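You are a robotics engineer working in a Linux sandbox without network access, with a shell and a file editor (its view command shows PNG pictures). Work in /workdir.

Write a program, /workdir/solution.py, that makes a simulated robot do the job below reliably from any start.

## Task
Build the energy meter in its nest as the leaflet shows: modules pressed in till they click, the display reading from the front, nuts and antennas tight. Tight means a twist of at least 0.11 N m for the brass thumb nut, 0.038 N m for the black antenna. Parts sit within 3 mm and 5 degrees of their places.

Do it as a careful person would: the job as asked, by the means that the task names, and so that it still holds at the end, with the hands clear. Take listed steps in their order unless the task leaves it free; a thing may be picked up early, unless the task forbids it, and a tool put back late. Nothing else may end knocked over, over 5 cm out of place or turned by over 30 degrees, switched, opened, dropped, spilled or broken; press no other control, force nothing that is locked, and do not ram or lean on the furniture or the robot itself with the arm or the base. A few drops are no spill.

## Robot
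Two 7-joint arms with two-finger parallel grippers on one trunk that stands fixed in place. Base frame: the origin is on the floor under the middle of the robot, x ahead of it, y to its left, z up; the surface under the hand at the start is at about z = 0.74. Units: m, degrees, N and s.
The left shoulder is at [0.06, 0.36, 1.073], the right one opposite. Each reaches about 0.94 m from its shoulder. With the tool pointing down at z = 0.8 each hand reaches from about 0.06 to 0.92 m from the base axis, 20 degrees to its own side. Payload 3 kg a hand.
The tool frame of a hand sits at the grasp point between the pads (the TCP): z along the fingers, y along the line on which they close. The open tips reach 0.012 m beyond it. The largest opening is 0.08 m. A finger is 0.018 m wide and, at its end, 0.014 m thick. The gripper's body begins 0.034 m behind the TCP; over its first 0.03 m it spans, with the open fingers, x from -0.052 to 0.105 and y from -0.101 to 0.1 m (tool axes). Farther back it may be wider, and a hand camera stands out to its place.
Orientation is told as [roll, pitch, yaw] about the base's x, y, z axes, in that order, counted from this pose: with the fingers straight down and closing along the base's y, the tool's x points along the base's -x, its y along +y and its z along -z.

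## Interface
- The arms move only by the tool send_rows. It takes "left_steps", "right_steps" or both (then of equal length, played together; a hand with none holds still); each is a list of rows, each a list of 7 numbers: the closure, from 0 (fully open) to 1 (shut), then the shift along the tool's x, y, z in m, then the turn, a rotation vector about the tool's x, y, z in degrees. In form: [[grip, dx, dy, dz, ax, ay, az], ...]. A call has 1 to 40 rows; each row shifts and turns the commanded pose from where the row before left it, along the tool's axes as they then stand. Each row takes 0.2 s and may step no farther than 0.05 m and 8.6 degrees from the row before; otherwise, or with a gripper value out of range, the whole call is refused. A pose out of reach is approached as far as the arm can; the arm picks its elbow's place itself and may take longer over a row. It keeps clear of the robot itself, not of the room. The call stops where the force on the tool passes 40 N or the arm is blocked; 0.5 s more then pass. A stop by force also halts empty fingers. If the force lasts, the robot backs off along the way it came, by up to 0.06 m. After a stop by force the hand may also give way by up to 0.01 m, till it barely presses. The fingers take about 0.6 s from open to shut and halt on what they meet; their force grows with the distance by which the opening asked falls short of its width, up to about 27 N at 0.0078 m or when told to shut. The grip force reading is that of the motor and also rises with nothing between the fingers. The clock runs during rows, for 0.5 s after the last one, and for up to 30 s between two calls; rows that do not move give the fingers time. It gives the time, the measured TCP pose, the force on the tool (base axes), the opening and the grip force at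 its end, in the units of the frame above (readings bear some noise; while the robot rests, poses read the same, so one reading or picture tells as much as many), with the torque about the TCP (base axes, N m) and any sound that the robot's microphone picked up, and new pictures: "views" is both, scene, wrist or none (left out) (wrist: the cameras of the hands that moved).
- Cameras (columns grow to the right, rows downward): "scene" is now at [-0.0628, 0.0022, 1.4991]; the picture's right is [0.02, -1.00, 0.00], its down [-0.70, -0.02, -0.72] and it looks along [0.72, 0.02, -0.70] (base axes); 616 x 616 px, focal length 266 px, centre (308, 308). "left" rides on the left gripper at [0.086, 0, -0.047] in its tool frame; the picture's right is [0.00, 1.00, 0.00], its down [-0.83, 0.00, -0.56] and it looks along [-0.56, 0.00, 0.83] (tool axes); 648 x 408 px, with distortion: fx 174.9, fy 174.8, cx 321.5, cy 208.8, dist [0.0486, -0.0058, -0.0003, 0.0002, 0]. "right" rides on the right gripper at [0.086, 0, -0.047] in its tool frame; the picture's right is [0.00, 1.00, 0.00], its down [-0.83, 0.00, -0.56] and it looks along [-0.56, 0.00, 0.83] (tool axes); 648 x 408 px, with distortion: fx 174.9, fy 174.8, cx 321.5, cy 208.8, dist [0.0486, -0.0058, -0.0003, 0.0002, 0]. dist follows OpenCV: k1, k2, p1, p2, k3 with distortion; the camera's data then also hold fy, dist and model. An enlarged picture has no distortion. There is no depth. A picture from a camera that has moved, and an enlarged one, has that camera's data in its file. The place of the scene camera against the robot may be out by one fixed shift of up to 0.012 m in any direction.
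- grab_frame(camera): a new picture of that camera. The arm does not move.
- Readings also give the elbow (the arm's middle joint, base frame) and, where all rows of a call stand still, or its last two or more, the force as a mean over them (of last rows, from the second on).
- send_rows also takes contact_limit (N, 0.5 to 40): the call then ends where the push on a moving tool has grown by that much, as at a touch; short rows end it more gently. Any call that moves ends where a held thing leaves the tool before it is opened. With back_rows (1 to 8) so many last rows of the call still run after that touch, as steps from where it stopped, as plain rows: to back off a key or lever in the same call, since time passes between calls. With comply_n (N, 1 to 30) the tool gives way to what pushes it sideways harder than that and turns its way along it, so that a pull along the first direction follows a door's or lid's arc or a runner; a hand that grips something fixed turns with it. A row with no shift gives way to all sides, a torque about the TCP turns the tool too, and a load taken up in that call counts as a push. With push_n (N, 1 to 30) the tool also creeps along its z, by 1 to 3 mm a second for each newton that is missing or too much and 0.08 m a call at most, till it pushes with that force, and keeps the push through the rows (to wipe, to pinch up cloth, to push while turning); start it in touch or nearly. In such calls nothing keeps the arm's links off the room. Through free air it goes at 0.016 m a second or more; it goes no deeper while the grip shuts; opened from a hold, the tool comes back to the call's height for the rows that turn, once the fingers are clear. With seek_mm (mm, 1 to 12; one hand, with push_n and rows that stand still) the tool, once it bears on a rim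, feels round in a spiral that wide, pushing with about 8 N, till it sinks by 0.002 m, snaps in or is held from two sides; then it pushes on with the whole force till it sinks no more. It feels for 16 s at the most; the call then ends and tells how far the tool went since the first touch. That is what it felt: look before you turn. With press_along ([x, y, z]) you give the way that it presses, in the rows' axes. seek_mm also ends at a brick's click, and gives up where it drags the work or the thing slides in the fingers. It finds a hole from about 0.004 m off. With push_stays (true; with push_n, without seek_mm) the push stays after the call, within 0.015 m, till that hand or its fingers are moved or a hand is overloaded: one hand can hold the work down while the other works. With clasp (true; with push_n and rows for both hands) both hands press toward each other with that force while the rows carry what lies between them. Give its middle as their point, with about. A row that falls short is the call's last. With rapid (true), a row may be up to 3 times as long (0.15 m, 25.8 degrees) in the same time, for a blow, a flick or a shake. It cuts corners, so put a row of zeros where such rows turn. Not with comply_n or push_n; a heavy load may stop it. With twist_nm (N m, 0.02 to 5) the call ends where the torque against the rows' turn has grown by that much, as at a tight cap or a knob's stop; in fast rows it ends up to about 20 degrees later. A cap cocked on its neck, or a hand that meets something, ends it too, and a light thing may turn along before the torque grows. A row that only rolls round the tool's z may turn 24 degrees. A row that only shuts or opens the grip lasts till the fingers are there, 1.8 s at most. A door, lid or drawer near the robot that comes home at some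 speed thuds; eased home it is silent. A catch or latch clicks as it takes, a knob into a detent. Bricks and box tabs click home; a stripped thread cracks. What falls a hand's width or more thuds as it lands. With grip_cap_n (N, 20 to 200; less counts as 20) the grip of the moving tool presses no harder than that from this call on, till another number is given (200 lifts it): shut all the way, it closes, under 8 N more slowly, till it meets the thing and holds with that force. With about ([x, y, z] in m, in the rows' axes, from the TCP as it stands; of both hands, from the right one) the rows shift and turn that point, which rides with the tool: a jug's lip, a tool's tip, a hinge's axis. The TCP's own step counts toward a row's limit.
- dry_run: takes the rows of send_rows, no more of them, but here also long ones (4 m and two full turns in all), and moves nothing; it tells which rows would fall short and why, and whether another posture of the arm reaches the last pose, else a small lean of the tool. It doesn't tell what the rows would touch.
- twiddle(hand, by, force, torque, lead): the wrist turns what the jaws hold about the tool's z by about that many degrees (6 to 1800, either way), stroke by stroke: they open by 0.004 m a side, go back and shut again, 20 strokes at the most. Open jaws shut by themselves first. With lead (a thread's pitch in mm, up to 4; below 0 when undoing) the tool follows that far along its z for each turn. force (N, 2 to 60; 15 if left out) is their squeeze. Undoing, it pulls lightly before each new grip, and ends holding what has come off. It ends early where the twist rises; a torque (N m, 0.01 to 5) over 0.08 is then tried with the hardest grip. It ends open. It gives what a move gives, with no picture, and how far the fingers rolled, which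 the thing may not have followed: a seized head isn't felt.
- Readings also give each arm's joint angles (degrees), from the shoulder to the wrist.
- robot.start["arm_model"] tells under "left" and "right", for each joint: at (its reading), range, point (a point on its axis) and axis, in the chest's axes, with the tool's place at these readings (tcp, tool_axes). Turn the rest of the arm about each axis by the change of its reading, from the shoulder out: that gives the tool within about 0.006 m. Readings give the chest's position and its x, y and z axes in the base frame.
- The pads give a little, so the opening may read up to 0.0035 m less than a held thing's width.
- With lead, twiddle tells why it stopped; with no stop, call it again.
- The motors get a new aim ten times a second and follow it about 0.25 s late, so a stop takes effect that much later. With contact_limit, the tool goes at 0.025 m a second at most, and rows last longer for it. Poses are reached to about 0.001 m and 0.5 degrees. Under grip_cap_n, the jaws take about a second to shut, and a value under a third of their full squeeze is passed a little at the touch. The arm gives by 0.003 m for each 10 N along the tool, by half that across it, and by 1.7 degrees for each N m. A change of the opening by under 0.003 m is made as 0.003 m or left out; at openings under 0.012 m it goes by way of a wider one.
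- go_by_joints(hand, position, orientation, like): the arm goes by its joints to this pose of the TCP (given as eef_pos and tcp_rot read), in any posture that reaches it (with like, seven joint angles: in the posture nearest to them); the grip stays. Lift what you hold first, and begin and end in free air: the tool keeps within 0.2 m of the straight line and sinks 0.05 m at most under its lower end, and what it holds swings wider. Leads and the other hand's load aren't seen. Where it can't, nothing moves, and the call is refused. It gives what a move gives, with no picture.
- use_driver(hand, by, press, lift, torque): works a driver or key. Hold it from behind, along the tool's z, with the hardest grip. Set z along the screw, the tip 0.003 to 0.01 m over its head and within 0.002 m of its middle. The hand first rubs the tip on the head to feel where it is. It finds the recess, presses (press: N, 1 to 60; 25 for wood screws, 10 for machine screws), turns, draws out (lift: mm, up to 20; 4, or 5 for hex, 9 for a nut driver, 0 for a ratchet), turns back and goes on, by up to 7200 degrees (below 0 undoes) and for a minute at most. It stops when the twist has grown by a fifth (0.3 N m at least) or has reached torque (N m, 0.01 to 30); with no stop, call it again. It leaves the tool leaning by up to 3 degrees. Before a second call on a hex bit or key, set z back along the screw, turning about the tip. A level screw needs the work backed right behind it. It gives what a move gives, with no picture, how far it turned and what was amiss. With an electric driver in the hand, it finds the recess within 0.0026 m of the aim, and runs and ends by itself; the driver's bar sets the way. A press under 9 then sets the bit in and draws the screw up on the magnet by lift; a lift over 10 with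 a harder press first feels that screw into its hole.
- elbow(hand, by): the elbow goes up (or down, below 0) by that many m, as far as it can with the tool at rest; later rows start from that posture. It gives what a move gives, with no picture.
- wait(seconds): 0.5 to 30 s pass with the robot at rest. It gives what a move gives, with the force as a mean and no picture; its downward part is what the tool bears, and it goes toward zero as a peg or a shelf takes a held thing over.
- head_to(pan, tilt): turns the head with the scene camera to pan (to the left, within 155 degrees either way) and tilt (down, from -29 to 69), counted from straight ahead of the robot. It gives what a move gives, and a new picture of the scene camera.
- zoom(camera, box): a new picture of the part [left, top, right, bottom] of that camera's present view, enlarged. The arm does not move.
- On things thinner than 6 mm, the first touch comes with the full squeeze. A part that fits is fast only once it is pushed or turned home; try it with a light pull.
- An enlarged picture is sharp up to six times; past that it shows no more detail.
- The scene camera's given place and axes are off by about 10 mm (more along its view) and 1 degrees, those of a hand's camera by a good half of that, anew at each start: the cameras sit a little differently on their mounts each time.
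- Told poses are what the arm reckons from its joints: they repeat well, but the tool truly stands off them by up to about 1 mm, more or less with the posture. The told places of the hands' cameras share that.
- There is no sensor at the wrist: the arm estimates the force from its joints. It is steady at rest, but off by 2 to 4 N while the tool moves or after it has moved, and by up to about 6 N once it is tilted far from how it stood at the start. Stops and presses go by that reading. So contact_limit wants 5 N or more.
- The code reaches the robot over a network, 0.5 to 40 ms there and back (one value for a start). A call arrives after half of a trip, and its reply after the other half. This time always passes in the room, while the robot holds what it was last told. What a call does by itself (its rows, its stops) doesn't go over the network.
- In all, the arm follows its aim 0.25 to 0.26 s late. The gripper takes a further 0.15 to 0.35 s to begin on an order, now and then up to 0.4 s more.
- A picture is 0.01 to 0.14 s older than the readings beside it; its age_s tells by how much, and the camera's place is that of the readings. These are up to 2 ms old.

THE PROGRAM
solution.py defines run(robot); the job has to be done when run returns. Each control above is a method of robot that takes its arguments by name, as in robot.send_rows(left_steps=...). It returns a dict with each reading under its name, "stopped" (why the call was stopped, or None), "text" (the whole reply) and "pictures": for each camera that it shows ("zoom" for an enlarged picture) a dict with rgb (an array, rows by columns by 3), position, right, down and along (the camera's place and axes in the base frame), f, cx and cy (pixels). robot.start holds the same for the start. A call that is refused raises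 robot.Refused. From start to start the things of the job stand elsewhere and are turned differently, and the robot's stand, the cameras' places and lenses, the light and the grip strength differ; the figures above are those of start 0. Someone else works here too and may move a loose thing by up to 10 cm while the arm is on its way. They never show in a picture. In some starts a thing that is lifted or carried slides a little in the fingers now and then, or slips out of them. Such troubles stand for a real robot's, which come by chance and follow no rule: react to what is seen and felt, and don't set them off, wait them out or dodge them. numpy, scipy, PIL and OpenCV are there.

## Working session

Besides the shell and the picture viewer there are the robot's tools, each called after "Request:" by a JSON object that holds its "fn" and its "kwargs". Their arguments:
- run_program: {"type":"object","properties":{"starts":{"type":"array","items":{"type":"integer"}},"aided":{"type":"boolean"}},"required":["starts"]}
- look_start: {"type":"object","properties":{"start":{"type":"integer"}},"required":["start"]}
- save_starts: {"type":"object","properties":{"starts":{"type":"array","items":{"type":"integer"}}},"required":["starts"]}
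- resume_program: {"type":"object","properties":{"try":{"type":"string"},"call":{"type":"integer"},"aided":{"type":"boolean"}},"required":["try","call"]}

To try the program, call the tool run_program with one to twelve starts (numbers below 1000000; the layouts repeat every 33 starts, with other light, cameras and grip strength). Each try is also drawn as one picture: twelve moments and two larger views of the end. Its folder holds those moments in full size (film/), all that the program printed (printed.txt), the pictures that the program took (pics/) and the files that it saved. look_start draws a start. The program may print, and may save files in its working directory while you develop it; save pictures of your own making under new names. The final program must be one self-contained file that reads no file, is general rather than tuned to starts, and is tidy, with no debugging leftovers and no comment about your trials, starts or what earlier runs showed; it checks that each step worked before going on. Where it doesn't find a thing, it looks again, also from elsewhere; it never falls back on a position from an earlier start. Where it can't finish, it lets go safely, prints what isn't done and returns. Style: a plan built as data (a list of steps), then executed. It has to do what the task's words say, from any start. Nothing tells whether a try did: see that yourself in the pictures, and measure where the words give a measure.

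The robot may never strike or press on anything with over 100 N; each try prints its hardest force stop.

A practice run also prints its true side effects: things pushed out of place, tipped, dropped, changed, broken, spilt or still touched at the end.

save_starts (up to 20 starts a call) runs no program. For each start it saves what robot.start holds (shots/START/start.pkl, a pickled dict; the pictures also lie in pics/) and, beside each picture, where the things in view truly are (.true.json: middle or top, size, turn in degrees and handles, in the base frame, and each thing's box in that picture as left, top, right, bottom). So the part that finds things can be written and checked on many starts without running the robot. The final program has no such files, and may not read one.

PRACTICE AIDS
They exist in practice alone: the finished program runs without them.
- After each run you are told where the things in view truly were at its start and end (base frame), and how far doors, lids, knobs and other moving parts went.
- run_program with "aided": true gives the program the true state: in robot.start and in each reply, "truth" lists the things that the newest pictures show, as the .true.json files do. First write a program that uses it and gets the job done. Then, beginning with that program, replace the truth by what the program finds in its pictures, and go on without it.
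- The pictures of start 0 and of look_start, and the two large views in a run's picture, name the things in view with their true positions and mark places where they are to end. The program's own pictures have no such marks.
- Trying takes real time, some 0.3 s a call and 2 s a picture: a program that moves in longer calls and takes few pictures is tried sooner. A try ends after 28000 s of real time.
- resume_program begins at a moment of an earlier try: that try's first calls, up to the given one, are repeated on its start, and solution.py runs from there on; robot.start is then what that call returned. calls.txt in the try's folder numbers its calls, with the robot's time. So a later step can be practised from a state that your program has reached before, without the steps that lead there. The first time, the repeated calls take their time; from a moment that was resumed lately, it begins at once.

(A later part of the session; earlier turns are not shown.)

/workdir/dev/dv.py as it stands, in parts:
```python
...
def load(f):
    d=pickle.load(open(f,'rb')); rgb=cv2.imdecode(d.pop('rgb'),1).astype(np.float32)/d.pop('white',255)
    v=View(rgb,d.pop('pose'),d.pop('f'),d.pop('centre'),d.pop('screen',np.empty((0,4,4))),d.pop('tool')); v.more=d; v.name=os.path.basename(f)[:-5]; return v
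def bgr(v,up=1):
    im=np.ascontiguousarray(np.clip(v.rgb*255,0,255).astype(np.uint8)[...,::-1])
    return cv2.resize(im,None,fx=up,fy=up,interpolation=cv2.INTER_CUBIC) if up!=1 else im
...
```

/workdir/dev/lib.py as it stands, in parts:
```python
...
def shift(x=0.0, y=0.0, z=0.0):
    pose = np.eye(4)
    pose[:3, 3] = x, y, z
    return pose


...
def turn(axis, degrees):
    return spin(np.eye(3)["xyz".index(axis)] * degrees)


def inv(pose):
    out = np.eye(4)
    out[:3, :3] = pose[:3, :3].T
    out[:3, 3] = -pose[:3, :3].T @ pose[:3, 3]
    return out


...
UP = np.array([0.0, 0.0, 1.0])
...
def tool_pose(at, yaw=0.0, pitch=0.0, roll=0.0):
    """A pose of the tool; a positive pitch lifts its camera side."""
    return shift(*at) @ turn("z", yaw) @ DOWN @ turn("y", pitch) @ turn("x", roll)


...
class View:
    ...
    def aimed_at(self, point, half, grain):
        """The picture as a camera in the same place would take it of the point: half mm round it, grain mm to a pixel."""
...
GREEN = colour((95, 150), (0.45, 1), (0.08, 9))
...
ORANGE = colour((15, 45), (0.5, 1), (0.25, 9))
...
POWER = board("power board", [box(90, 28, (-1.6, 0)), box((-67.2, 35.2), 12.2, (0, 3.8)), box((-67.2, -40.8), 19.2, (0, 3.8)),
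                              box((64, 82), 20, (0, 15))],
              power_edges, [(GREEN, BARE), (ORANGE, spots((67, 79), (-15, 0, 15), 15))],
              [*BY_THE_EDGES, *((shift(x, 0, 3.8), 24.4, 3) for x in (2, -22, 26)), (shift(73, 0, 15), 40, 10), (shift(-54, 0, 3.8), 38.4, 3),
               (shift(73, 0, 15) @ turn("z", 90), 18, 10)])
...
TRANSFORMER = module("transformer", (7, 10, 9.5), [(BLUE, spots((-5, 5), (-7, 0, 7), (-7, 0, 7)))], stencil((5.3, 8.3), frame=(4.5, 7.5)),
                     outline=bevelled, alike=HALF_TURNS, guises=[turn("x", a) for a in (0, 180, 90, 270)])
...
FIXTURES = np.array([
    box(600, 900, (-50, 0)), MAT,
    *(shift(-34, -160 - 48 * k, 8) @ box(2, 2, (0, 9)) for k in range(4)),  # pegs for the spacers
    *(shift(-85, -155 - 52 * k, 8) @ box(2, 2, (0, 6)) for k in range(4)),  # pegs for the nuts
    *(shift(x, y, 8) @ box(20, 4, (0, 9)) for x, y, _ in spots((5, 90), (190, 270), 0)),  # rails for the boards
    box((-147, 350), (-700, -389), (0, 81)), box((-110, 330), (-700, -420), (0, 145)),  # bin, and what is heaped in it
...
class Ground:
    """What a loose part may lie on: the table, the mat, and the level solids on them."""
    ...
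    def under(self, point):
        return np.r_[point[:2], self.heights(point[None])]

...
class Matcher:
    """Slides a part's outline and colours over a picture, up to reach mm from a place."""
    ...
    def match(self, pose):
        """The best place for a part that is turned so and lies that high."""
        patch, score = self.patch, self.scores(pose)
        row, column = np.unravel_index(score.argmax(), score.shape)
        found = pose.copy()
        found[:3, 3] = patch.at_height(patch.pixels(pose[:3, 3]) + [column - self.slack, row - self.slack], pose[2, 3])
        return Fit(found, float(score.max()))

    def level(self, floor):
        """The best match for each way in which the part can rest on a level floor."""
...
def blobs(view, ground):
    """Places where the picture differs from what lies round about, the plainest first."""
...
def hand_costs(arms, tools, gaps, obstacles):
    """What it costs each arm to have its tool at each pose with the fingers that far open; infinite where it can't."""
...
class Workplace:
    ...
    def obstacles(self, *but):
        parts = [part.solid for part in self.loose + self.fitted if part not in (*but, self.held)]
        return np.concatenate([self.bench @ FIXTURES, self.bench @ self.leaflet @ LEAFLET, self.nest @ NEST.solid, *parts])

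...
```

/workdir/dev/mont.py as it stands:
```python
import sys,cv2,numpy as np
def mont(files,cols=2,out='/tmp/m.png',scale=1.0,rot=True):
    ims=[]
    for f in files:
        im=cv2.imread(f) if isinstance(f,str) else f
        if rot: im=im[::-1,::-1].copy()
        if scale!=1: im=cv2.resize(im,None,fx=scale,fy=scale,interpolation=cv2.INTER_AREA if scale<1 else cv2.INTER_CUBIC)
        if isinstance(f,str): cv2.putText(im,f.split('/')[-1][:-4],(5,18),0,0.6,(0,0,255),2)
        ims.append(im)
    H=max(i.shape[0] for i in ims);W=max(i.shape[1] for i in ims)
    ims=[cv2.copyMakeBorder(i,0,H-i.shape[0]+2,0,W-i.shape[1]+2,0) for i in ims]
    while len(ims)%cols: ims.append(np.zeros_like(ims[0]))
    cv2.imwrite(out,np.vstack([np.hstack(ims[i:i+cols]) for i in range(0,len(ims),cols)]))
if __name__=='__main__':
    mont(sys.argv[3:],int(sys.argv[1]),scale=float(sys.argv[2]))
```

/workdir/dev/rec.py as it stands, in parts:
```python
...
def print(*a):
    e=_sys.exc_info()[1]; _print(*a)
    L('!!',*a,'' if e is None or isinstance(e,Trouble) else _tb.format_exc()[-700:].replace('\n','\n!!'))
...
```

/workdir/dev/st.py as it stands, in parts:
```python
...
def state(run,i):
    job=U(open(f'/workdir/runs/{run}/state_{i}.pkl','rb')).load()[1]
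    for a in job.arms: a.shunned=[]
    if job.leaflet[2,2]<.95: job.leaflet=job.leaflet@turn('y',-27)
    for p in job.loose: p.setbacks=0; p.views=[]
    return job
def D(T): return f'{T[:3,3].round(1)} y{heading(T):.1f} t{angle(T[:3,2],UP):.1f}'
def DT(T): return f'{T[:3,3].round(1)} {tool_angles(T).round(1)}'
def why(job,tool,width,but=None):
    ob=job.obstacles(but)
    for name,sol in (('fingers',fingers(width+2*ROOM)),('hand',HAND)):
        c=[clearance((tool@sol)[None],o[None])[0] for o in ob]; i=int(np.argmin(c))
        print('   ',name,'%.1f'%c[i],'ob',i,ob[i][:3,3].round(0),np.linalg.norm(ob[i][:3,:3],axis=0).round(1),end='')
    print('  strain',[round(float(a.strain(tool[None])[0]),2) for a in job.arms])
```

```bash
cd /workdir/dev; grep -n "STEP\|!!" ../runs/025_start27/log.txt | cut -c1-160; ./lq 025_start27 0 200 | grep -v "fit find\|nest\|lsq" | cut -c1-170 | head -70
```

```text
2:   0    0s STEP 0 take bearings
26:  49   69s STEP 1 survey
39:  58  448s STEP 2 set aside antenna
53: 108  548s STEP 3 lay power board
65: 159  625s !! lay power board: no power board is to be seen 
78: 213  713s !! lay power board: no power board is to be seen 
92: 268  819s !! lay power board: no power board is to be seen 
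123: 326  963s STEP 4 press supply module
125: 332  976s !! press supply module: the supply module is not where it was seen 
147: 387 1119s STEP 5 press transformer
181: 472 1341s STEP 6 press transformer
218: 562 1546s STEP 7 press transformer
240: 581 1599s !! press transformer: no hand gets at the transformer where it was 
254: 591 1618s !! press transformer: no hand gets at the transformer where it was 
270: 603 1642s !! press transformer: no hand gets at the transformer where it was 
285: 614 1668s !! press transformer: no hand gets at the transformer where it was 
300: 625 1698s !! press transformer: no hand gets at the transformer where it was 
314: 635 1716s !! press transformer: no hand gets at the transformer where it was 
329: 646 1742s !! press transformer: no hand gets at the transformer where it was 
344: 657 1767s !! press transformer: no hand gets at the transformer where it was 
359: 668 1792s !! press transformer: no hand gets at the transformer where it was 
374: 679 1816s !! press transformer: no hand gets at the transformer where it was 
389: 690 1839s !! press transformer: no hand gets at the transformer where it was 
403: 700 1860s !! press transformer: no hand gets at the transformer where it was 
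419: 712 1888s !! press transformer: no hand gets at the transformer where it was 
423: 723 1912s !! press transformer: the transformer is not where it was seen 
424: 723 1912s !! GAVE UP 7
0 STEP 0 take bearings
18 mat [664.6 40.7 745.6] y-0.4 t1
49 STEP 1 survey
58 detect power board 25s 
58 detect logic board 21s 0.43
58 detect cover 45s 0.71 0.26 0.23
58 detect transformer 17s 0.75 0.72 0.71
58 detect nut 10s 0.82 0.81 0.80 0.77 0.19
58 detect antenna 18s 0.82 0.79 0.29 0.27
58 detect supply 38s 0.74 0.24 0.18
58 detect display 127s 0.83 0.67 0.63
58 detect radio 50s 0.69 0.49 0.38
58 detect spacer 18s 0.77 0.76 0.70 0.64 0.50 0.46
58 STEP 2 set aside antenna
62 locate antenna 0.79 [744.2 67.2 785.3] y0 t0 
62 plan 2s right [737.7 63.5 813.8] [-150 12 0] > [481.4 -200.2 805.8] [0 12 -0] w 11.8 last True cost 1.3
71 refine antenna 0.67 [744.5 68.9 785.1] y0 t0 
81 hold antenna 0.98 [473.6 -200.3 796.7] y150 t0.2 
82  cl6 [481.8 -200.5 805.8] gap 10.1 
88 locate antenna 0.65 [744.2 11.9 784.9] y0 t0 
88 plan 0s right [741.5 12.6 791.6] [-15 -24 0] > [296 -178 783.6] [-135 -24 0] w 11.8 last True cost 1.4
95 refine antenna 0.78 [743.7 12.2 785.1] y-0 t0 
105 hold antenna 0.67 [294.2 -178.6 797.6] y-120.3 t0.3 
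106  cl6 [296.5 -177.3 783.7] gap 10.4 r13 touch
108 STEP 3 lay power board
116 detect power board 6s 
120 detect power board 0s 
125 detect power board 2s 
131 detect power board 0s 
137 detect power board 0s 
141 detect power board 4s 
147 detect power board 1s 
151 detect power board 0s 
155 detect power board 0s 
159 detect power board 0s 
159 !! lay power board: no power board is to be seen 
170 detect power board 10s 
174 detect power board 0s 
178 detect power board 5s 
184 detect power board 0s 
190 detect power board 0s 
194 detect power board 3s 
```

```bash
cd /workdir/dev; sed -n 92,124p ../runs/025_start27/log.txt | cut -c1-170; sed -n 218,256p ../runs/025_start27/log.txt | cut -c1-170; cat st.py dv.py; ls ../runs/025_start27/*.view | head -30
```

```text
 268  819s !! lay power board: no power board is to be seen 
 273  824s    . elbow left [8.6, -31.9, -25.2, 158.4, -16.4, 52.2, -3.2]
 279  842s   detect power board 12s 
 283  853s   detect power board 0s 
 287  862s   detect power board 3s 0.31
 293  877s   fit locate_board POWER 0.62 [721.8 231.1 750.1] y94.3 t4.3 moved [ 4.16 -1.48  1.31] [ 0.01  4.25 -1.15]
 293  877s   fit locate_board POWER 0.60 [720.7 231.7 750.9] y94.0 t1.9 moved [ 3.13 -0.91  2.02] [ 1.2  -1.43 -1.49]
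 293  878s   fit locate_board POWER 0.89 [726.9 230.7 757.9] y94.6 t0.1 moved [ 0.11 -0.43  3.05] [-0.07  0.11 -0.92]
 293  878s   fit locate_board POWER 0.89 [726.9 230.7 757.9] y94.6 t0.1 moved [ 0.11 -0.43  3.04] [-0.07  0.1  -0.91]
 293  878s   fit locate_board POWER 0.89 [726.9 230.7 757.9] y94.6 t0.1 moved [-2.19  1.42 -2.92] [-0.06  0.1  -0.91]
 293  878s   fit locate_board POWER 0.68 [728.5 230.4 760.2] y94.9 t0.7 moved [-0.57  1.15 -0.65] [-0.39 -0.57 -0.58]
 293  878s   fit locate_board POWER 0.89 [726.9 230.7 758. ] y94.6 t0.1 moved [-8.51 -1.7  -8.88] [-0.04  0.11 -0.93]
 293  878s   fit locate_board POWER 0.51 [734.6 232.7 765.8] y95.8 t3.0 moved [-0.78  0.34 -1.02] [ 0.31 -3.01  0.3 ]
 293  878s   fit locate_board POWER 0.60 [723.1 230.2 752.3] y92.5 t3.9 moved [ 4.24 -0.13  3.43] [0.1  5.36 1.4 ]
 293  878s   fit locate_board POWER 0.60 [721.4 230.1 751.3] y92.3 t5.3 moved [ 2.55 -0.21  2.44] [ 1.12 -0.3   0.82]
 293  878s   fit locate_board POWER 0.89 [726.9 230.7 757.9] y94.6 t0.1 moved [-2.13  1.45 -2.92] [-2.9   3.07  1.22]
 293  878s   fit locate_board POWER 0.89 [726.9 230.7 757.9] y94.6 t0.1 moved [-2.13  1.45 -2.91] [-2.89  3.07  1.21]
 293  878s   locate_b power board 0.57 [726.9 230.7 757.9] y94.6 t0.1 moved [-0.01  0.   -0.02]
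 293  878s   locate power board 0.57 [726.9 230.7 757.9] y94.6 t0.1 off [-5.31 11.15  9.07]
 293  878s   plan 0s left [728.1 215.8 765.7] [94.6  0.  -0.1] > [644.3  54.6 770.4] [-90.1   0.    0. ] w 56.0 last True cost 1.9
 298  891s    . elbow left [27.4, 45.7, -17.4, 93.7, 17.9, 43.5, 96.3]
 300  894s   refine power board 0.51 [727.6 230.2 758.2] y94.6 t0.1 moved [ 0.67 -0.5   0.33]
 309  922s   hold power board 0.79 [534.4  39.5 835.6] y-89.5 t0.7 moved [-0.    0.07 -0.29] [ 0.41  0.12 -0.2 ]
 314  932s   hold power board 0.80 [644.4  39.4 820.9] y-90.1 t0.1 moved [ 0.03  0.01 -0.01] [0.08 0.01 0.01]
 314  932s   fit align NEST 0.86 [644.1  39.6 756.6] y-90.1 t0.0 moved [-0.17  0.04  0.36] [ 0.01  0.   -0.06]
 316  937s   home [644.   53.9 770.4] [-90.3  -0.1  -0.5]
 318  941s    . send_rows {'contact_limit': 10} [643.7  54.  817.5] F [0.3, -0.1, -0.6] gap 54.7 
 320  944s   hold power board 0.80 [643.5  40.  810.3] y-90.2 t0.2 moved [ 0.01 -0.02  0.01] [ 0.03 -0.02  0.  ]
 321  952s    . send_rows {'contact_limit': 10} [644.8  53.4 770.8] F [0.3, 1.8, 2.0] gap 54.7 
 326  963s   check_pl power board 0.42 [644.4  39.4 763.2] y-90.2 t0.1 moved [ 0.16 -0.19  0.6 ]
 326  963s SNAP 4 call 326 rss 223 cpu 125
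 326  963s STEP 4 press supply module
 332  976s   locate supply module 0.02 [ 730.2 -123.2  764.2] y89.8 t90.0 off [-9.43  1.49  8.96]
 562 1546s STEP 7 press transformer
 566 1552s   locate transformer 0.30 [ 705.8 -326.5  746.2] y-171.1 t90.0 off [ 3.64 -0.72 -0.07]
 569 1561s    . elbow right [23.8, 38.8, -18.1, 105.4, -6.5, 37.2, 94.8]
 571 1565s   TRI transformer 2 0.42 [ 705.8 -326.2  746.1] y-111.8 t90.0 moved [ 0.    0.37 -0.04] 2s
 571 1565s   mark [0.07 0.25 0.   0.  ]
 574 1577s    . elbow right [-10.1, 31.4, 19.6, 112.8, -16.7, 38.6, -102.2]
 576 1580s   refine transformer 0.36 [ 705.3 -327.1  745.8] y118.6 t90.0 moved [-0.56 -0.9  -0.44]
 576 1584s   TRI transformer 3 0.34 [ 706.  -326.   746.2] y-108.2 t90.0 moved [ 0.18  0.13 -0.02] 3s
 576 1584s   mark [0.31 0.5  0.   0.  ]
 579 1596s    . elbow right [24.3, 38.6, -18.7, 106.4, -5.7, 35.8, 91.7]
 581 1598s   refine transformer 0.71 [ 705.4 -324.8  746.5] y-23.1 t90.0 moved [-0.63  1.23  0.21]
 581 1598s   mark [-0.25  0.5   0.    0.  ]
 581 1598s   plan 0s left [ 712.3 -335.8  746.2] [156.9  90.  145.4] > [644.2  13.6 785.1] [-90.1  -0.    0. ] w 20.0 last True cost inf
 581 1598s   plan 0s left [ 712.3 -335.8  746.2] [156.9  90.  145.4] > [644.2  13.6 785.1] [-90.1  -0.    0. ] w 20.0 last True cost inf
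 581 1598s   plan 0s left [ 712.3 -335.8  746.2] [156.9  90.  145.4] > [644.2  13.6 785.1] [-90.1  -0.    0. ] w 20.0 last True cost inf
 581 1599s   plan 0s left [ 705.4 -324.8  756.7] [-0.  0.  0.] > [379.2 -20.1 756.7] [-165.    0.    0.] w 27.586231593740827 last True cost inf
 581 1599s   plan 0s left [ 705.4 -324.8  756.7] [-0.  0.  0.] > [439.1 -80.1 756.7] [-165.    0.    0.] w 27.586231593740827 last True cost inf
 581 1599s   plan 0s left [ 705.4 -324.8  756.7] [-0.  0.  0.] > [439.2 -20.1 756.7] [-165.    0.    0.] w 27.586231593740827 last True cost inf
 581 1599s   plan 0s left [ 705.4 -324.8  756.7] [-0.  0.  0.] > [319.2 -20.  756.7] [105.   0.   0.] w 27.586231593740827 last True cost inf
 581 1599s   plan 0s left [ 705.4 -324.8  756.7] [-0.  0.  0.] > [379.1 -80.1 756.7] [-0.  0.  0.] w 27.586231593740827 last True cost inf
 581 1599s   plan 0s left [ 705.4 -324.8  756.7] [-0.  0.  0.] > [ 379.  -140.1  756.7] [-0.  0.  0.] w 27.586231593740827 last True cost inf
 581 1599s   rough
 581 1599s !! press transformer: no hand gets at the transformer where it was 
 587 1611s   locate transformer 0.26 [ 706.3 -326.8  746.5] y-133.2 t90.0 off [ 0.88 -2.01  0.22]
 591 1617s   TRI transformer 2 0.33 [ 706.1 -326.7  745.8] y-111.7 t91.4 moved [-0.13  0.09 -0.66] 2s
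 591 1617s   mark [0.   0.75 0.   0.  ]
 591 1617s   plan 0s left [ 713.1 -337.7  746.2] [-57.7  90.    0. ] > [644.2  13.6 785.1] [-90.1  -0.    0. ] w 20.0 last True cost inf
 591 1617s   plan 0s left [ 713.1 -337.7  746.2] [-57.7  90.    0. ] > [644.2  13.6 785.1] [-90.1  -0.    0. ] w 20.0 last True cost inf
 591 1617s   plan 0s left [ 713.1 -337.7  746.2] [-57.7  90.    0. ] > [644.2  13.6 785.1] [-90.1  -0.    0. ] w 20.0 last True cost inf
 591 1617s   plan 0s left [ 706.1 -326.7  756.7] [-0.  0.  0.] > [379.2 -20.1 756.7] [-165.    0.    0.] w 27.586228448919847 last True cost inf
 591 1617s   plan 0s left [ 706.1 -326.7  756.7] [-0.  0.  0.] > [439.1 -80.1 756.7] [-165.    0.    0.] w 27.586228448919847 last True cost inf
 591 1617s   plan 0s left [ 706.1 -326.7  756.7] [-0.  0.  0.] > [439.2 -20.1 756.7] [-165.    0.    0.] w 27.586228448919847 last True cost inf
 591 1617s   plan 0s left [ 706.1 -326.7  756.7] [-0.  0.  0.] > [319.2 -20.  756.7] [105.   0.   0.] w 27.586228448919847 last True cost inf
 591 1617s   plan 0s left [ 706.1 -326.7  756.7] [-0.  0.  0.] > [379.1 -80.1 756.7] [-165.    0.    0.] w 27.586228448919847 last True cost inf
 591 1618s   plan 0s left [ 706.1 -326.7  756.7] [-0.  0.  0.] > [ 379.  -140.1  756.7] [-0.  0.  0.] w 27.586228448919847 last True cost inf
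 591 1618s   rough
 591 1618s !! press transformer: no hand gets at the transformer where it was 
 596 1627s    . elbow right [-8.9, 31.6, 18.5, 111.9, -15.4, 38.8, -100.6]
 598 1629s   locate transformer 0.21 [ 705.3 -326.7  746.2] y-136.8 t90.0 off [-0.84 -0.03 -0.02]
"""load a snapped job offline: from st import *; job=state('020_start6',3)"""
import pickle,lib,numpy as np
from lib import *
np.set_printoptions(precision=2,suppress=True,linewidth=200)
KINDS={k:v for k,v in vars(lib).items() if isinstance(v,Kind)}; KINDS['PLATED']=MARKED[TRANSFORMER]
class U(pickle.Unpickler):
    def persistent_load(s,i): return None if i=='robot' else KINDS[i]
    def find_class(s,m,n): return getattr(lib,n) if n in ('Job','Arm','Camera','Part','Move') else super().find_class(m,n)
def state(run,i):
    job=U(open(f'/workdir/runs/{run}/state_{i}.pkl','rb')).load()[1]
    for a in job.arms: a.shunned=[]
    if job.leaflet[2,2]<.95: job.leaflet=job.leaflet@turn('y',-27)
    for p in job.loose: p.setbacks=0; p.views=[]
    return job
def D(T): return f'{T[:3,3].round(1)} y{heading(T):.1f} t{angle(T[:3,2],UP):.1f}'
def DT(T): return f'{T[:3,3].round(1)} {tool_angles(T).round(1)}'
def why(job,tool,width,but=None):
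    ob=job.obstacles(but)
    for name,sol in (('fingers',fingers(width+2*ROOM)),('hand',HAND)):
        c=[clearance((tool@sol)[None],o[None])[0] for o in ob]; i=int(np.argmin(c))
        print('   ',name,'%.1f'%c[i],'ob',i,ob[i][:3,3].round(0),np.linalg.norm(ob[i][:3,:3],axis=0).round(1),end='')
    print('  strain',[round(float(a.strain(tool[None])[0]),2) for a in job.arms])
import pickle,sys,cv2,numpy as np,glob,os
sys.path.insert(0,'/workdir/dev')
from mont import mont
import lib
from lib import *
lib.PLATED=MARKED[TRANSFORMER]
np.set_printoptions(precision=2,suppress=True,linewidth=160)
def load(f):
    d=pickle.load(open(f,'rb')); rgb=cv2.imdecode(d.pop('rgb'),1).astype(np.float32)/d.pop('white',255)
    v=View(rgb,d.pop('pose'),d.pop('f'),d.pop('centre'),d.pop('screen',np.empty((0,4,4))),d.pop('tool')); v.more=d; v.name=os.path.basename(f)[:-5]; return v
def bgr(v,up=1):
    im=np.ascontiguousarray(np.clip(v.rgb*255,0,255).astype(np.uint8)[...,::-1])
    return cv2.resize(im,None,fx=up,fy=up,interpolation=cv2.INTER_CUBIC) if up!=1 else im
def upright(v,im,label=None):
    if v.tool is not None: im=im[::-1,::-1].copy()
    cv2.putText(im,label or getattr(v,'name',''),(5,18),0,0.6,(0,0,255),2); return im
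def dots(v,im,pts,col=(0,255,255),up=1,r=1):
    for p in v.pixels(np.asarray(pts)[:,:3]): cv2.circle(im,tuple(int(round(c*16)) for c in (p+.5)*up-.5),int(r*16),col,-1,cv2.LINE_AA,4)
    return im
def show(vs,cols=2,scale=1.0,out='/tmp/m.png'):
    mont([upright(v,bgr(v)) for v in vs],cols,out,scale,False)
def drawn(v,kind,pose,im=None,col=(0,255,255),up=1):
    if im is None: im=bgr(v,up)
    e=placed(pose,(kind.edges if hasattr(kind,'edges') else kind)(apply(inv(pose),v.eye))); return dots(v,im,e[v.shows(e[:,:3])],col,up)
def desc(T):
    return f'{T[:3,3].round(1)} yaw {heading(T):.1f} tilt {angle(T[:3,2],UP):.1f}'
if __name__=='__main__':
    show([load(f) for f in sys.argv[3:]],int(sys.argv[1]),float(sys.argv[2]))
../runs/025_start27/v0007.view
../runs/025_start27/v0007_2.view
../runs/025_start27/v0015.view
../runs/025_start27/v0015_4.view
../runs/025_start27/v0022.view
../runs/025_start27/v0026.view
../runs/025_start27/v0030.view
../runs/025_start27/v0034.view
../runs/025_start27/v0041.view
../runs/025_start27/v0045.view
../runs/025_start27/v0049.view
../runs/025_start27/v0058.view
../runs/025_start27/v0062.view
../runs/025_start27/v0071.view
../runs/025_start27/v0081.view
../runs/025_start27/v0088.view
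../runs/025_start27/v0095.view
../runs/025_start27/v0105.view
../runs/025_start27/v0248.view
../runs/025_start27/v0287.view
../runs/025_start27/v0293.view
../runs/025_start27/v0300.view
../runs/025_start27/v0309.view
../runs/025_start27/v0314.view
../runs/025_start27/v0314_25.view
../runs/025_start27/v0320.view
../runs/025_start27/v0326.view
../runs/025_start27/v0332.view
../runs/025_start27/v0338.view
../runs/025_start27/v0342.view
```

View /workdir/runs/025_start27/pics/000_scene.png

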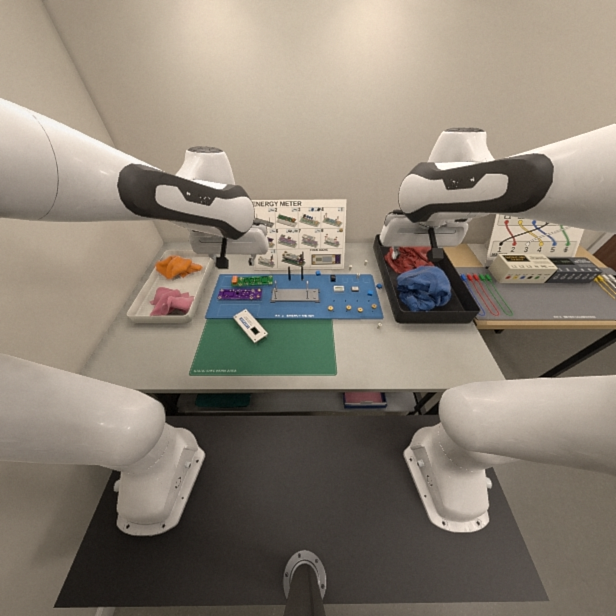

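```bash
cd /workdir/dev; ./p ov.py 025_start27 4 320 566-581 raw >/dev/null; cp /tmp/m.png /tmp/m1.png; cat > /tmp/a.py <<'E'
from dv import *
v=load('/workdir/runs/025_start27/v0058.view')
p=v.aimed_at(np.array([728,231,758.]),150,0.5)
hsv=cv2.cvtColor(p.rgb,cv2.COLOR_RGB2HSV)
ims=[bgr(p),np.dstack([GREEN(hsv)*255,ORANGE(hsv)*255,0*GREEN(hsv)]).astype(np.uint8)]
print(hsv[300,200:400:10])
a=cv2.imread('/tmp/m1.png'); b=np.hstack(ims); b=cv2.copyMakeBorder(b,0,0,0,a.shape[1]-b.shape[1],0)
cv2.imwrite('/tmp/m.png',np.vstack([a,b]))
E
./p /tmp/a.py
```

```text
[[128.84   0.28   0.33]
 [126.99   0.21   0.54]
 [142.61   0.73   0.43]
 [142.61   0.6    0.29]
 [136.76   0.75   0.31]
 [132.24   0.69   0.32]
 [137.58   0.72   0.31]
 [140.41   0.71   0.3 ]
 [119.2    0.53   0.1 ]
 [140.     0.74   0.34]
 [141.6    0.74   0.37]
 [134.48   0.61   0.24]
 [134.79   0.1    0.54]
 [139.32   0.65   0.29]
 [143.68   0.75   0.38]
 [144.31   0.75   0.4 ]
 [126.56   0.65   0.14]
 [141.71   0.7    0.37]
 [133.96   0.44   0.23]
 [142.59   0.71   0.4 ]]
```

View /tmp/m.png

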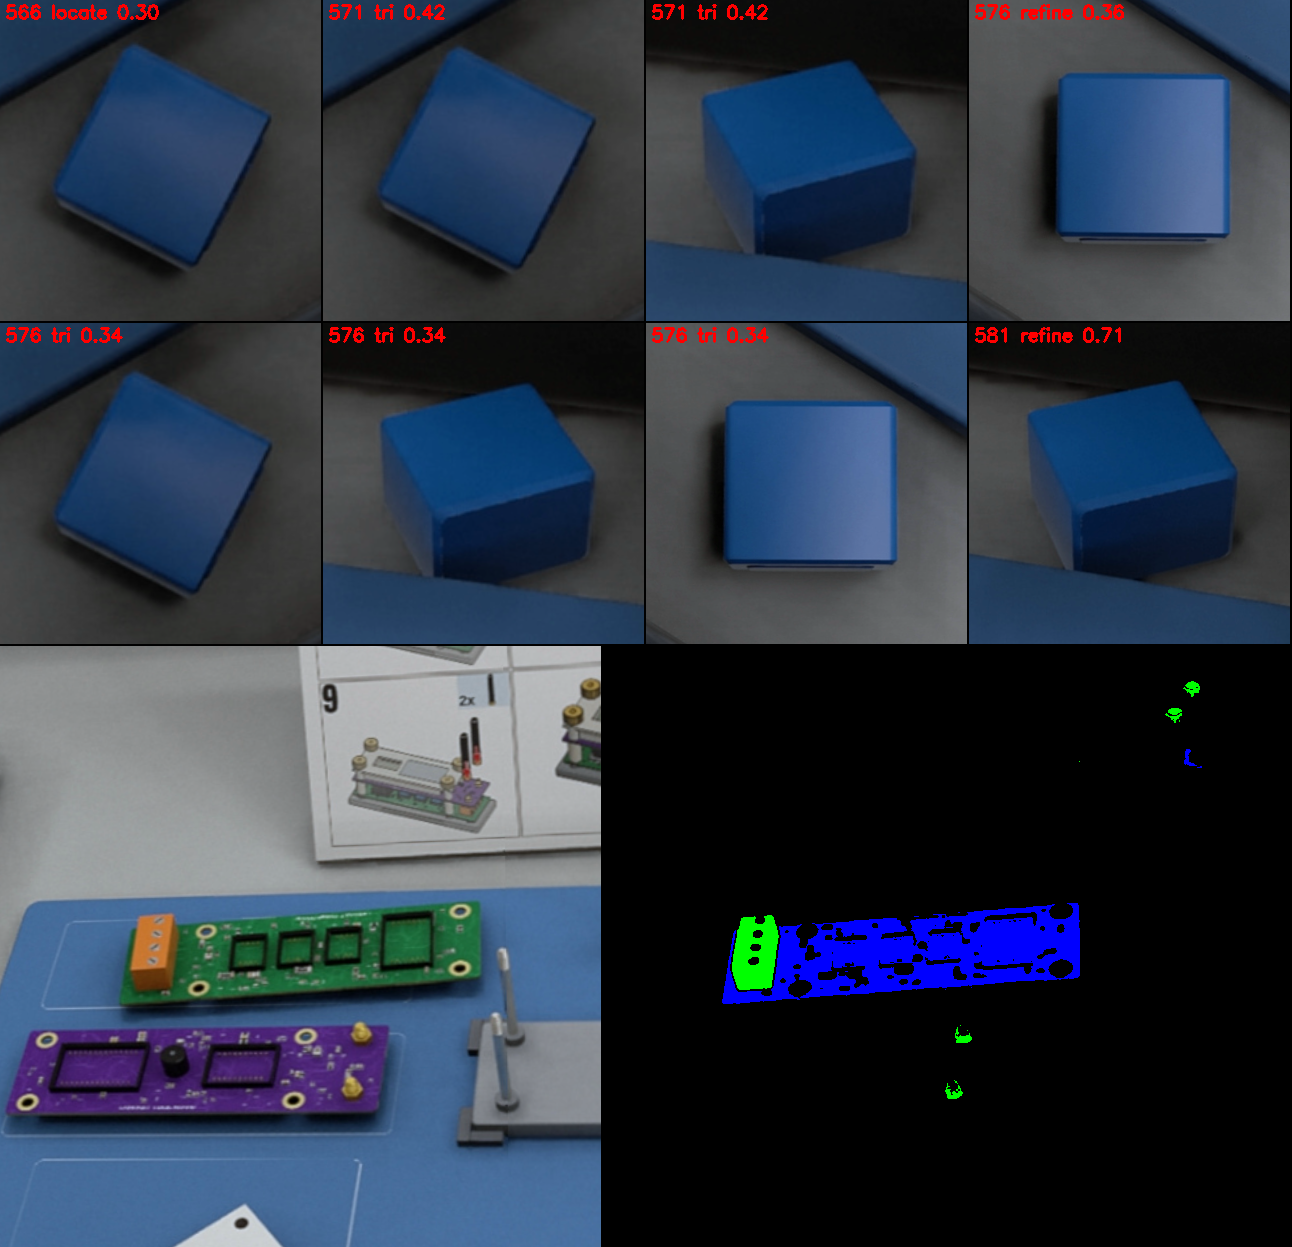

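```bash
cd /workdir/dev; cat > /tmp/a.py <<'E'
from dv import *
from st import state,D
job=state('025_start27',1); v=load('/workdir/runs/025_start27/v0058.view')
g=Ground(job.bench); pl=blobs(v,g); near=pl[np.linalg.norm(pl[:,:2]-[728,231],axis=1)<130]
print(len(pl),near[:8])
kind=POWER
for place in near[:6]:
    m=Matcher(kind,v,place,1.1*kind.radius+2); print(place,m.step,m.grain,[ (D(f.pose),round(f.share,2)) for h in (0,9) for f in m.level(g.under(place)+h*UP)])
m=Matcher(kind,v,np.array([728,231,758.]),20)
for z in (749.6,753,758):
  print(z,[round(m.match(shift(728,231,z)@turn('z',a)).share,2) for a in np.arange(90,100,1)])
E
./p /tmp/a.py; cat t_sv.py
```

```text
421 [[613.18 190.85 755.24]
 [647.42 280.85 755.24]
 [737.17 313.53 755.24]
 [710.78 309.94 755.24]
 [613.1  272.16 755.24]
 [611.37 235.78 755.24]
 [699.2  156.43 755.24]
 [695.21 180.56 755.24]]
[613.18 190.85 755.24] 3.978873577297383 2.6185709041855088 [('[723.9 225.6 748.8] y89.5 t0.0', 0.16), ('[726.5 221.7 757.8] y101.5 t0.0', 0.17)]
[647.42 280.85 755.24] 3.978873577297383 2.6185709041855088 [('[732.8 232.1 748.8] y95.5 t0.0', 0.29), ('[727.  229.8 757.8] y101.5 t0.0', 0.23)]
[737.17 313.53 755.24] 3.978873577297383 2.6185709041855088 [('[733.  236.5 748.8] y95.5 t0.0', 0.35), ('[723.2 231.1 757.8] y95.5 t0.0', 0.36)]
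[710.78 309.94 755.24] 3.978873577297383 2.6185709041855088 [('[733.4 231.3 748.8] y95.5 t0.0', 0.3), ('[723.8 231.1 757.8] y95.5 t0.0', 0.34)]
[613.1  272.16 755.24] 3.978873577297383 2.6185709041855088 [('[729.  230.3 748.8] y89.5 t0.0', 0.2), ('[727.2 222.9 757.8] y101.5 t0.0', 0.17)]
[611.37 235.78 755.24] 3.978873577297383 2.6185709041855088 [('[716.4 227.1 748.8] y95.5 t0.0', 0.17), ('[727.1 221.4 757.8] y101.5 t0.0', 0.16)]
749.6 [0.24, 0.24, 0.32, 0.38, 0.4, 0.4, 0.4, 0.31, 0.3, 0.3]
753 [0.24, 0.24, 0.28, 0.37, 0.39, 0.4, 0.35, 0.34, 0.32, 0.27]
758 [0.23, 0.27, 0.3, 0.33, 0.42, 0.37, 0.37, 0.32, 0.32, 0.3]
import time
from ov import *
from st import state
cv2.setNumThreads(1)
for run in sys.argv[1:]:
    job=state(run,1); old=state(run,2); r=[r for r in fits(run) if r['tag']=='detect'][0]; v=views(run,r)[0]
    job.overview=lambda:v
    t=time.time(); job.survey(); bad=[]
    for p in job.loose:
        d=min(np.linalg.norm((q.pose-p.pose)[:3,3]) for q in old.loose if q.kind is p.kind)
        if d>2.5 or (p.kind.round and p.pose[2,2]<.9): bad.append((p.kind.name,round(d,1),desc(p.pose)))
    print(run,len(job.loose),'%.0fs'%(time.time()-t),bad,flush=True)
```

```bash
cd /workdir/dev; cat > /tmp/a.py <<'E'
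from st import *
job=state('025_start27',7)
print(D(job.bench))
for p in job.loose: print(p.kind.name,D(inv(job.bench)@p.pose))
part=[p for p in job.loose if p.kind is TRANSFORMER][0]
c=np.array([705.6,-326.,746.5])
T=np.array([tool_pose(c+[0,0,dz],y,p,r)@shift(dx,0,-7) for y in range(0,360,5) for p in range(-50,56,5) for r in (0,) for dx in (-5,0,5) for dz in (2,5)])
for name,ob in (('all',job.obstacles(part)),('fix',job.bench@FIXTURES)):
    C=hand_costs(job.arms,T,np.full(len(T),34.),ob)
    for a in range(2):
        i=np.argsort(C[a])[:6]; print(name,a,np.isfinite(C[a]).sum(),[(DT(T[k]),round(C[a,k],1)) for k in i if np.isfinite(C[a,k])])
for p in (-30,-25,-20,-15): why(job,tool_pose(c+[0,0,3],-90,p)@shift(0,0,-7),27.6,part)
for p in (25,35,45): why(job,tool_pose(c+[0,0,3],90,p)@shift(0,0,-7),27.6,part)
E
./p /tmp/a.py
```

```text
[644.2  39.6 739.2] y-0.1 t0.0
logic board [ -3.1 230.   20.9] y-89.4 t0.0
cover [-164.1  164.3   18. ] y41.7 t6.0
transformer [  58.4 -365.3    7. ] y125.1 t90.0
thumb nut [ -79.9 -141.5   14.5] y0.1 t0.0
thumb nut [ -87.2 -258.    14.5] y0.1 t0.0
thumb nut [ -75.6 -214.6   14.5] y0.1 t0.0
thumb nut [ -67.9 -317.    14.5] y0.1 t0.0
antenna [-169.9 -240.4   38. ] y150.0 t0.3
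antenna [-349.4 -219.1   38.7] y-119.9 t0.1
display [  32.1 -184.5   14.5] y89.6 t0.0
radio module [  31.3 -254.7   14.2] y85.5 t0.0
spacer [ 108.6 -277.4   20. ] y0.1 t0.0
spacer [ 175.4 -251.8   12. ] y0.1 t0.0
spacer [-164.3 -321.3   12. ] y0.1 t0.0
spacer [ 212.7 -330.    12. ] y0.1 t0.0
all 0 0 []
all 1 80 [('[ 705.7 -325.3  760.1] [85. 40.  0.]', np.float64(0.1)), ('[ 705.6 -325.3  760.1] [90. 40.  0.]', np.float64(0.1)), ('[ 705.5 -325.3  760.1] [95. 40.  0.]', np.float64(0.1)), ('[ 705.5 -325.3  760.1] [100.  40.   0.]', np.float64(0.2)), ('[ 705.6 -326.1  760.1] [90. 35.  0.]', np.float64(0.2)), ('[ 705.9 -322.   757.2] [85. 35.  0.]', np.float64(0.2))]
fix 0 0 []
fix 1 84 [('[ 705.7 -325.3  760.1] [85. 40.  0.]', np.float64(0.1)), ('[ 705.6 -325.3  760.1] [90. 40.  0.]', np.float64(0.1)), ('[ 705.5 -325.3  760.1] [95. 40.  0.]', np.float64(0.1)), ('[ 705.7 -325.3  760.1] [80. 40.  0.]', np.float64(0.2)), ('[ 705.5 -325.3  760.1] [100.  40.   0.]', np.float64(0.2)), ('[ 705.6 -326.1  760.1] [90. 35.  0.]', np.float64(0.2))]
    fingers 1.6 ob 0 [644.  40. 714.] [600. 900.  25.]    hand 3.8 ob 14 [ 745. -505.  780.] [248.5 155.5  40.5]  strain [1.29, 1.79]
    fingers 2.1 ob 0 [644.  40. 714.] [600. 900.  25.]    hand -1.7 ob 14 [ 745. -505.  780.] [248.5 155.5  40.5]  strain [1.29, 1.61]
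    fingers 2.6 ob 0 [644.  40. 714.] [600. 900.  25.]    hand -6.0 ob 14 [ 745. -505.  780.] [248.5 155.5  40.5]  strain [1.29, 1.4]
    fingers 3.2 ob 0 [644.  40. 714.] [600. 900.  25.]    hand -9.8 ob 14 [ 745. -505.  780.] [248.5 155.5  40.5]  strain [1.29, 1.14]
    fingers 2.1 ob 0 [644.  40. 714.] [600. 900.  25.]    hand -8.7 ob 15 [ 754. -521.  812.] [220.  140.   72.5]  strain [1.43, 0.0]
    fingers 1.2 ob 0 [644.  40. 714.] [600. 900.  25.]    hand 11.2 ob 15 [ 754. -521.  812.] [220.  140.   72.5]  strain [1.29, 0.0]
    fingers 0.6 ob 0 [644.  40. 714.] [600. 900.  25.]    hand 1.9 ob 1 [650.  40. 743.] [129. 349.   4.]  strain [1.29, 0.0]
```

```bash
cd /workdir/dev; for s in 20 21 22 23 24 25 26 28 29 30; do echo == $s; grep "!!" ../runs/025_start$s/log.txt | cut -c1-130 | grep -v "^!!"; tail -1 ../runs/025_start$s/log.txt | cut -c1-80; done
```

```text
== 20
 399 1337s !! press transformer: no hand gets at the transformer where it was 
 551 1726s !! lay spacer: the spacer is not where it was seen 
1100 6468s RESULT True
== 21
 517 1467s !! lay spacer: the spacer is not where it was seen 
 953 3899s !! screw thumb nut: the thumb nut has slipped from the fingers 
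1005 4022s !! screw thumb nut: the left arm was stopped: stopped in row 20 (left hand): the held thing left the tool; the commande
1062 4143s !! screw thumb nut: the left arm was stopped: stopped in row 17 (left hand): the held thing left the tool; the commande
1219 6195s RESULT True
== 22
 205  768s !! press transformer: the left arm was stopped: stopped in row 9 (left hand): the held thing left the tool; the command
 269  912s !! press transformer: the left arm was stopped: stopped in row 21 (left hand): the held thing left the tool; the comman
 608 1732s !! lay spacer: the spacer is not where it was seen 
1102 3892s !! screw thumb nut: the right arm was stopped: stopped in row 9 (right hand): the held thing left the tool; the command
1345 6581s RESULT True
== 23
 127  573s !! lay power board: the left arm was stopped: stopped in row 7 (left hand): the held thing left the tool; the commanded
 209  737s !! press supply module: the supply module is not where it was seen 
 258  878s !! press transformer: the fingers do not get down to the transformer 
 487 1397s !! press transformer: no hand gets at the transformer where it was 
 520 1467s !! press transformer: the right arm was stopped: stopped in row 31 (right hand): the held thing left the tool; the comm
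 555 1565s !! press transformer: 32 is not a number from 1 to 30 ^^^^^^^^^^^^^^^^^^^^^^^^^^^^^^^^^^^^^^^^^^^^^^^^^^^^^^^^^^^^
 766 2043s !! lay spacer: the right arm was stopped: stopped in row 17 (right hand): the held thing left the tool; the commanded p
 826 2147s !! lay spacer: the right arm was stopped: stopped in row 29 (right hand): the held thing left the tool; the commanded p
1330 6756s RESULT True
== 24
 164  639s !! press supply module: the supply module has been moved 
 508 1414s !! press transformer: no hand gets at the transformer where it was 
 627 1707s !! lay spacer: the spacer is not where it was seen 
1247 5758s !! screw antenna: the antenna has turned in the fingers 
1288 6144s RESULT True
== 25
 205  774s !! press transformer: no hand gets at the transformer where it was 
 228  832s !! press transformer: the transformer has been moved 
 416 1275s !! press transformer: no hand gets at the transformer where it was 
 428 1304s !! press transformer: no hand gets at the transformer where it was 
 439 1329s !! press transformer: no hand gets at the transformer where it was 
 449 1356s !! press transformer: no hand gets at the transformer where it was 
 468 1413s !! press transformer: the radio module is not where it was seen 
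 660 1861s !! lay spacer: the antenna does not get behind the part 
 738 2042s !! lay spacer: no hand gets at the spacer where it was 
 921 2525s !! press radio module: the radio module has been moved 
 989 2758s !! press radio module: 32 is not a number from 1 to 30 ^^^^^^^^^^^^^^^^^^^^^^^^^^^^^^^^^^^^^^^^^^^^^^^^^^^^^^^^^^^^
1110 3038s !! lay cover: the cover does not go into its place 
1380 6834s RESULT True
== 26
 746 1998s !! press display: the right arm was stopped: stopped in row 5 (right hand): the held thing left the tool; the commanded
1058 6104s RESULT True
== 28
 114  536s !! lay power board: the power board is not where it was seen 
 199  688s !! press supply module: the supply module is not where it was seen 
 511 1472s !! lay spacer: the spacer is not where it was seen 
 774 2045s !! press display: the display is not where it was seen 
1179 6345s    . elbow left [-25.1, -29.6, 9.8, 159.0, 6.5, 50.6, -20.7]
== 29
1063 6150s RESULT True
== 30
 525 1456s !! lay spacer: the spacer is not where it was seen 
 998 5936s RESULT True
```

```bash
cd /workdir/dev; cat lq; echo; ./lq 025_start23 520 600 | cut -c1-220; echo ======; ./lq 025_start25 921 1030 | cut -c1-220
```

```text
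#!/bin/bash
# lq RUN FROMCALL TOCALL [extra grep -v]
awk -v a=$2 -v b=$3 '$1>=a && $1<=b' /workdir/runs/$1/log.txt | grep -v "fit \|  nest\|lsq\|trued\|  mark\|elbow\|SNAP\|^ *File\|${4:-zzzz}" | sed 's/the commanded pose is now the measured one//; s/send_rows //; s/ \+/ /g; s/cycle [a-z ]*: //; s/ *F \[[^]]*\]//; s/off \[.*//; s/moved \[.*//; s/^ *\([0-9]*\) [0-9]*s/\1/; s/{.contact_limit.: \([0-9]*\)}/cl\1/; s/stopped in row \([0-9]*\) ([a-z]* hand):/r\1/; s/\(w [0-9.]\{4\}\)[0-9]*/\1/; s/\.0\b//g; s/\[ /[/g; s/\. / /g; s/\.\]/]/g; s/thumb //;s/ module//' | cut -c1-${W:-150}

520  {} [495 -13.8 806 ] gap 0 r31 the held thing left the tool
520 !! press transformer: the right arm was stopped: r31 the held thing left the tool; 
526 detect transformer 1s 0.43
530 locate transformer 0.70 [488.5 -20.1 749.8] y39.3 t90 
530 plan 0s right [488.5 -20.1 762.4] [39.3 0 0 ] > [695 -36 785.8] [90.1 0 0 ] w 20 last True cost 1.3
536 refine transformer 0.64 [487.6 -19.6 749.3] y39.3 t0 
545 hold transformer 0.63 [695.2 -36.1 782.1] y89.9 t0.1 
548 home [694.5 -37.2 787.3] [90.1 0 0 ]
549  cl7 [694.5 -37.3 788.6] gap 18.4 
550  {'push_n': 28, 'seek_mm': 3} [694.4 -34.2 788.4] gap 18.4 the right tool went since the first touch: [-0.0004, 0.0029, -0.0001]|r3 it sank and be
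550 pushed [694.4 -34.2 788.4] [-0.5 -0.6 2.6] False
554  cl7 [695.6 -34.5 796 ] gap 2.4 r10 touch
555 !! press transformer: 32 is not a number from 1 to 30 ^^^^^^^^^^^^^^^^^^^^^^^^^^^^^^^^^^^^^^^^^^^^^^^^^^^^^^^^^^^^
561 locate transformer 0.38 [697.6 -33 776.6] y91 t90 
565 TRI transformer 2 0.33 [687.9 -13.9 760.4] y90.5 t166.4 
570 refine transformer 0.10 [689.2 -11.6 760.8] y90.2 t166 
570 TRI transformer 3 0.43 [695.1 -34.3 773.1] y90.2 t90.2 
570 plan 3s right [695.1 -32.9 785.9] [90.2 12 0 ] > [431.3 -69.6 762.7] [30 12 0] w 19 last False cost 4.6
576 refine transformer 0.64 [695.2 -34.9 774.1] y90.5 t90 
585 hold transformer 0.65 [429.3 -70.4 764.9] y30.3 t89.9 
586  cl6 [433 -67.9 769.6] gap 18 r11 touch
593 locate transformer 0.81 [431.1 -69 750.1] y29.9 t90 
593 plan 1s right [426.1 -60.3 758.7] [119.9 53 -0 ] > [434.4 -78 759.4] [120 -37 0] w 14 last False cost 3.3
600 refine transformer 0.89 [429.9 -68.9 750.4] y29.8 t90 
======
921 refine radio 0.22 [642.3 192.4 794.9] y90.2 t158.4 
921 TRI radio 3 0.21 [640.9 193.1 794.7] y89.4 t158.2 
921 !! press radio: the radio module has been moved 
927 detect radio 3s 0.44 0.41 0.38
931 locate radio 0.25 [633.1 178.4 812.3] y88.8 t90 
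935 TRI radio 2 0.17 [641.8 190.5 798.2] y91 t169.5 
939 locate radio 0.25 [641.2 182.5 807.5] y-90 t180 
943 TRI radio 2 0.25 [649.2 199.8 784.8] y144.9 t100.2 
947 locate radio 0.06 [498.3 -25.5 750.3] y-180 t90 
952 TRI radio 2 0.14 [507.6 -23.3 737.5] y-89.9 t153.6 
960 detect radio 9s 0.53 0.42 0.39
964 locate radio 0.53 [697.9 -112.2 753.4] y50.6 t0 
964 plan 0s right [697.9 -112.2 766.2] [50.6 -0 -0 ] > [645 117.7 807.2] [89.9 0 0 ] w 22 last True cost 1.3
970 refine radio 0.77 [697.4 -112.2 753.2] y-129.9 t0 
979 hold radio 0.81 [645.5 116.3 804.8] y-90 t3 
982 home [645.2 116.5 807.3] [90 -2.9 0 ]
983  cl7 [645.5 116.4 809.1] gap 20.6 
984  {'push_n': 28, 'seek_mm': 3} [647.1 114 809.1] gap 20.6 the right tool went since the first touch: [0.0014, -0.0025, 0.0008]|r3 it sank and bears
984 pushed [647.1 114 809.1] [0.7 2.5 1.8] False
988  cl7 [647.6 115.9 815.9] gap 1.4 r10 touch
989 !! press radio: 32 is not a number from 1 to 30 ^^^^^^^^^^^^^^^^^^^^^^^^^^^^^^^^^^^^^^^^^^^^^^^^^^^^^^^^^^^^
995 locate radio 0.25 [650.1 114 798.2] y-89.8 t180 
999 TRI radio 2 0.31 [646.4 115.8 795.4] y89.6 t0.8 
999 plan 0s right [646.4 115.8 811 ] [89.6 0 0 ] > [645 117.7 807.2] [89.9 0 0 ] w 22 last True cost 1.3
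1005 refine radio 0.60 [646.5 114.5 796.9] y-90.3 t0 
1014 hold radio 0.74 [644.7 117 803.2] y-90.3 t0.4 
1017 home [645 117.1 808.6] [89.8 0.5 -0 ]
1018  cl7 [645.4 117.4 813.6] gap 20.6 r11 touch
1019  {'push_n': 28, 'seek_mm': 3} [646.2 114.9 809.7] gap 20.6 the right tool went since the first touch: [0.0005, -0.0027, -0.004]|heard: snap|r3 it
1019 pushed [646.2 114.9 809.7] [-0.6 1.4 2.9] True
1021 STEP 15 lay cover
1025 locate_b cover 0.65 [494.1 116.5 762.2] y81.8 t7.2 
1025 locate cover 0.65 [494.1 116.5 762.2] y81.8 t7.2 
1025 plan 0s right [493.5 116.4 767.1] [81.8 -1.5 7 ] > [440 140 762.3] [-120 0 0] w 56 last False cost 2.5
```

```bash
cd /workdir/dev; awk '$1>=526 && $1<=545' ../runs/025_start23/log.txt | grep mark; ./lq 025_start25 395 520 "cost inf" | cut -c1-170; grep -a "truly, at the start" ../runs/025_start25/*.txt | head -1
```

```text
 530 1483s   mark [0.98 0.   0.21 0.25]
 536 1490s   mark [0.7  0.   0.21 0.25]
399 hold transformer 0.93 [645.1 136.9 783 ] y89.8 t0.2 
402 home [644.9 137.2 783.8] [89.7 0.2 -0 ]
403  cl7 [645.3 137.2 785.4] gap 19 
404  {'push_n': 28, 'seek_mm': 3} [645.4 135 784.3] gap 19 the right tool went since the first touch: [0, -0.0022, -0.001]|heard: snap|r3 it sank and 
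404 pushed [645.4 135 784.3] [0.9 2.5 3.6] True
406 STEP 7 press transformer
412 locate transformer 0.40 [800.6 171.6 746.4] y88.4 t90 
416 TRI transformer 2 0.48 [798.5 171.4 749.9] y179.8 t100.4 
416 rough
416 !! press transformer: no hand gets at the transformer where it was 
423 locate transformer 0.23 [797.6 171.8 748.8] y44.7 t0 
428 TRI transformer 2 0.45 [798.5 171.3 749.9] y0.2 t79.5 
428 rough
428 !! press transformer: no hand gets at the transformer where it was 
434 locate transformer 0.13 [798.7 171.4 746.2] y-140.1 t90 
439 TRI transformer 2 0.39 [798.6 171.5 749.5] y169.6 t97 
439 rough
439 !! press transformer: no hand gets at the transformer where it was 
445 locate transformer 0.16 [799.4 169.1 749.3] y56.7 t90 
449 TRI transformer 2 0.43 [798.5 171 749.2] y-177.8 t99.5 
449 rough
449 !! press transformer: no hand gets at the transformer where it was 
455 locate transformer 0.27 [799.6 169.9 749.3] y55.8 t90 
459 TRI transformer 2 0.42 [798.3 171.1 749.5] y-10.1 t82.8 
459 plan 5s left [788.9 179 760.2] [151.9 38.7 -9.3] > [326.1 136.8 764 ] [150 -35 0] w 19 last False cost 10.1
463 locate radio 0.06 [800.6 148.7 750.2] y174.6 t90 
468 TRI radio 2 0.08 [821.8 153.8 753.5] y-22.4 t78.4 
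468 !! press transformer: the radio is not where it was seen 
474 locate transformer 0.35 [800.2 171.1 746.4] y-102.9 t90 
478 TRI transformer 2 0.55 [798.6 171.4 749.8] y-179.6 t100.4 
478 plan 0s left [796.1 171.4 763.9] [-0 -12 0] > [321.8 138.5 764.3] [135 -12 0] w 30.5 last True cost 1.5
478 rough left [796.1 171.4 763.9] [0 -12 0] cost 1.5
484 refine transformer 0.72 [798.2 171.2 749.8] y179.7 t80.2 
494  cl6 [321.6 138.1 764 ] gap 24.4 r13 touch
503 locate transformer 0.18 [321.9 141.4 746.6] y93.4 t90 
508 TRI transformer 2 0.34 [323 141.2 746.1] y49.5 t91 
508 plan 1s left [334.6 142.9 756 ] [-171.7 -35 -0 ] > [329.7 140.3 760.5] [0 55 -0] w 20 last False cost 3.9
516 refine transformer 0.80 [321.7 142 746.4] y27.9 t90 
```

```bash
cd /workdir/dev; ./p ov.py 025_start23 3 400 530-545 raw
```

```text
3
```

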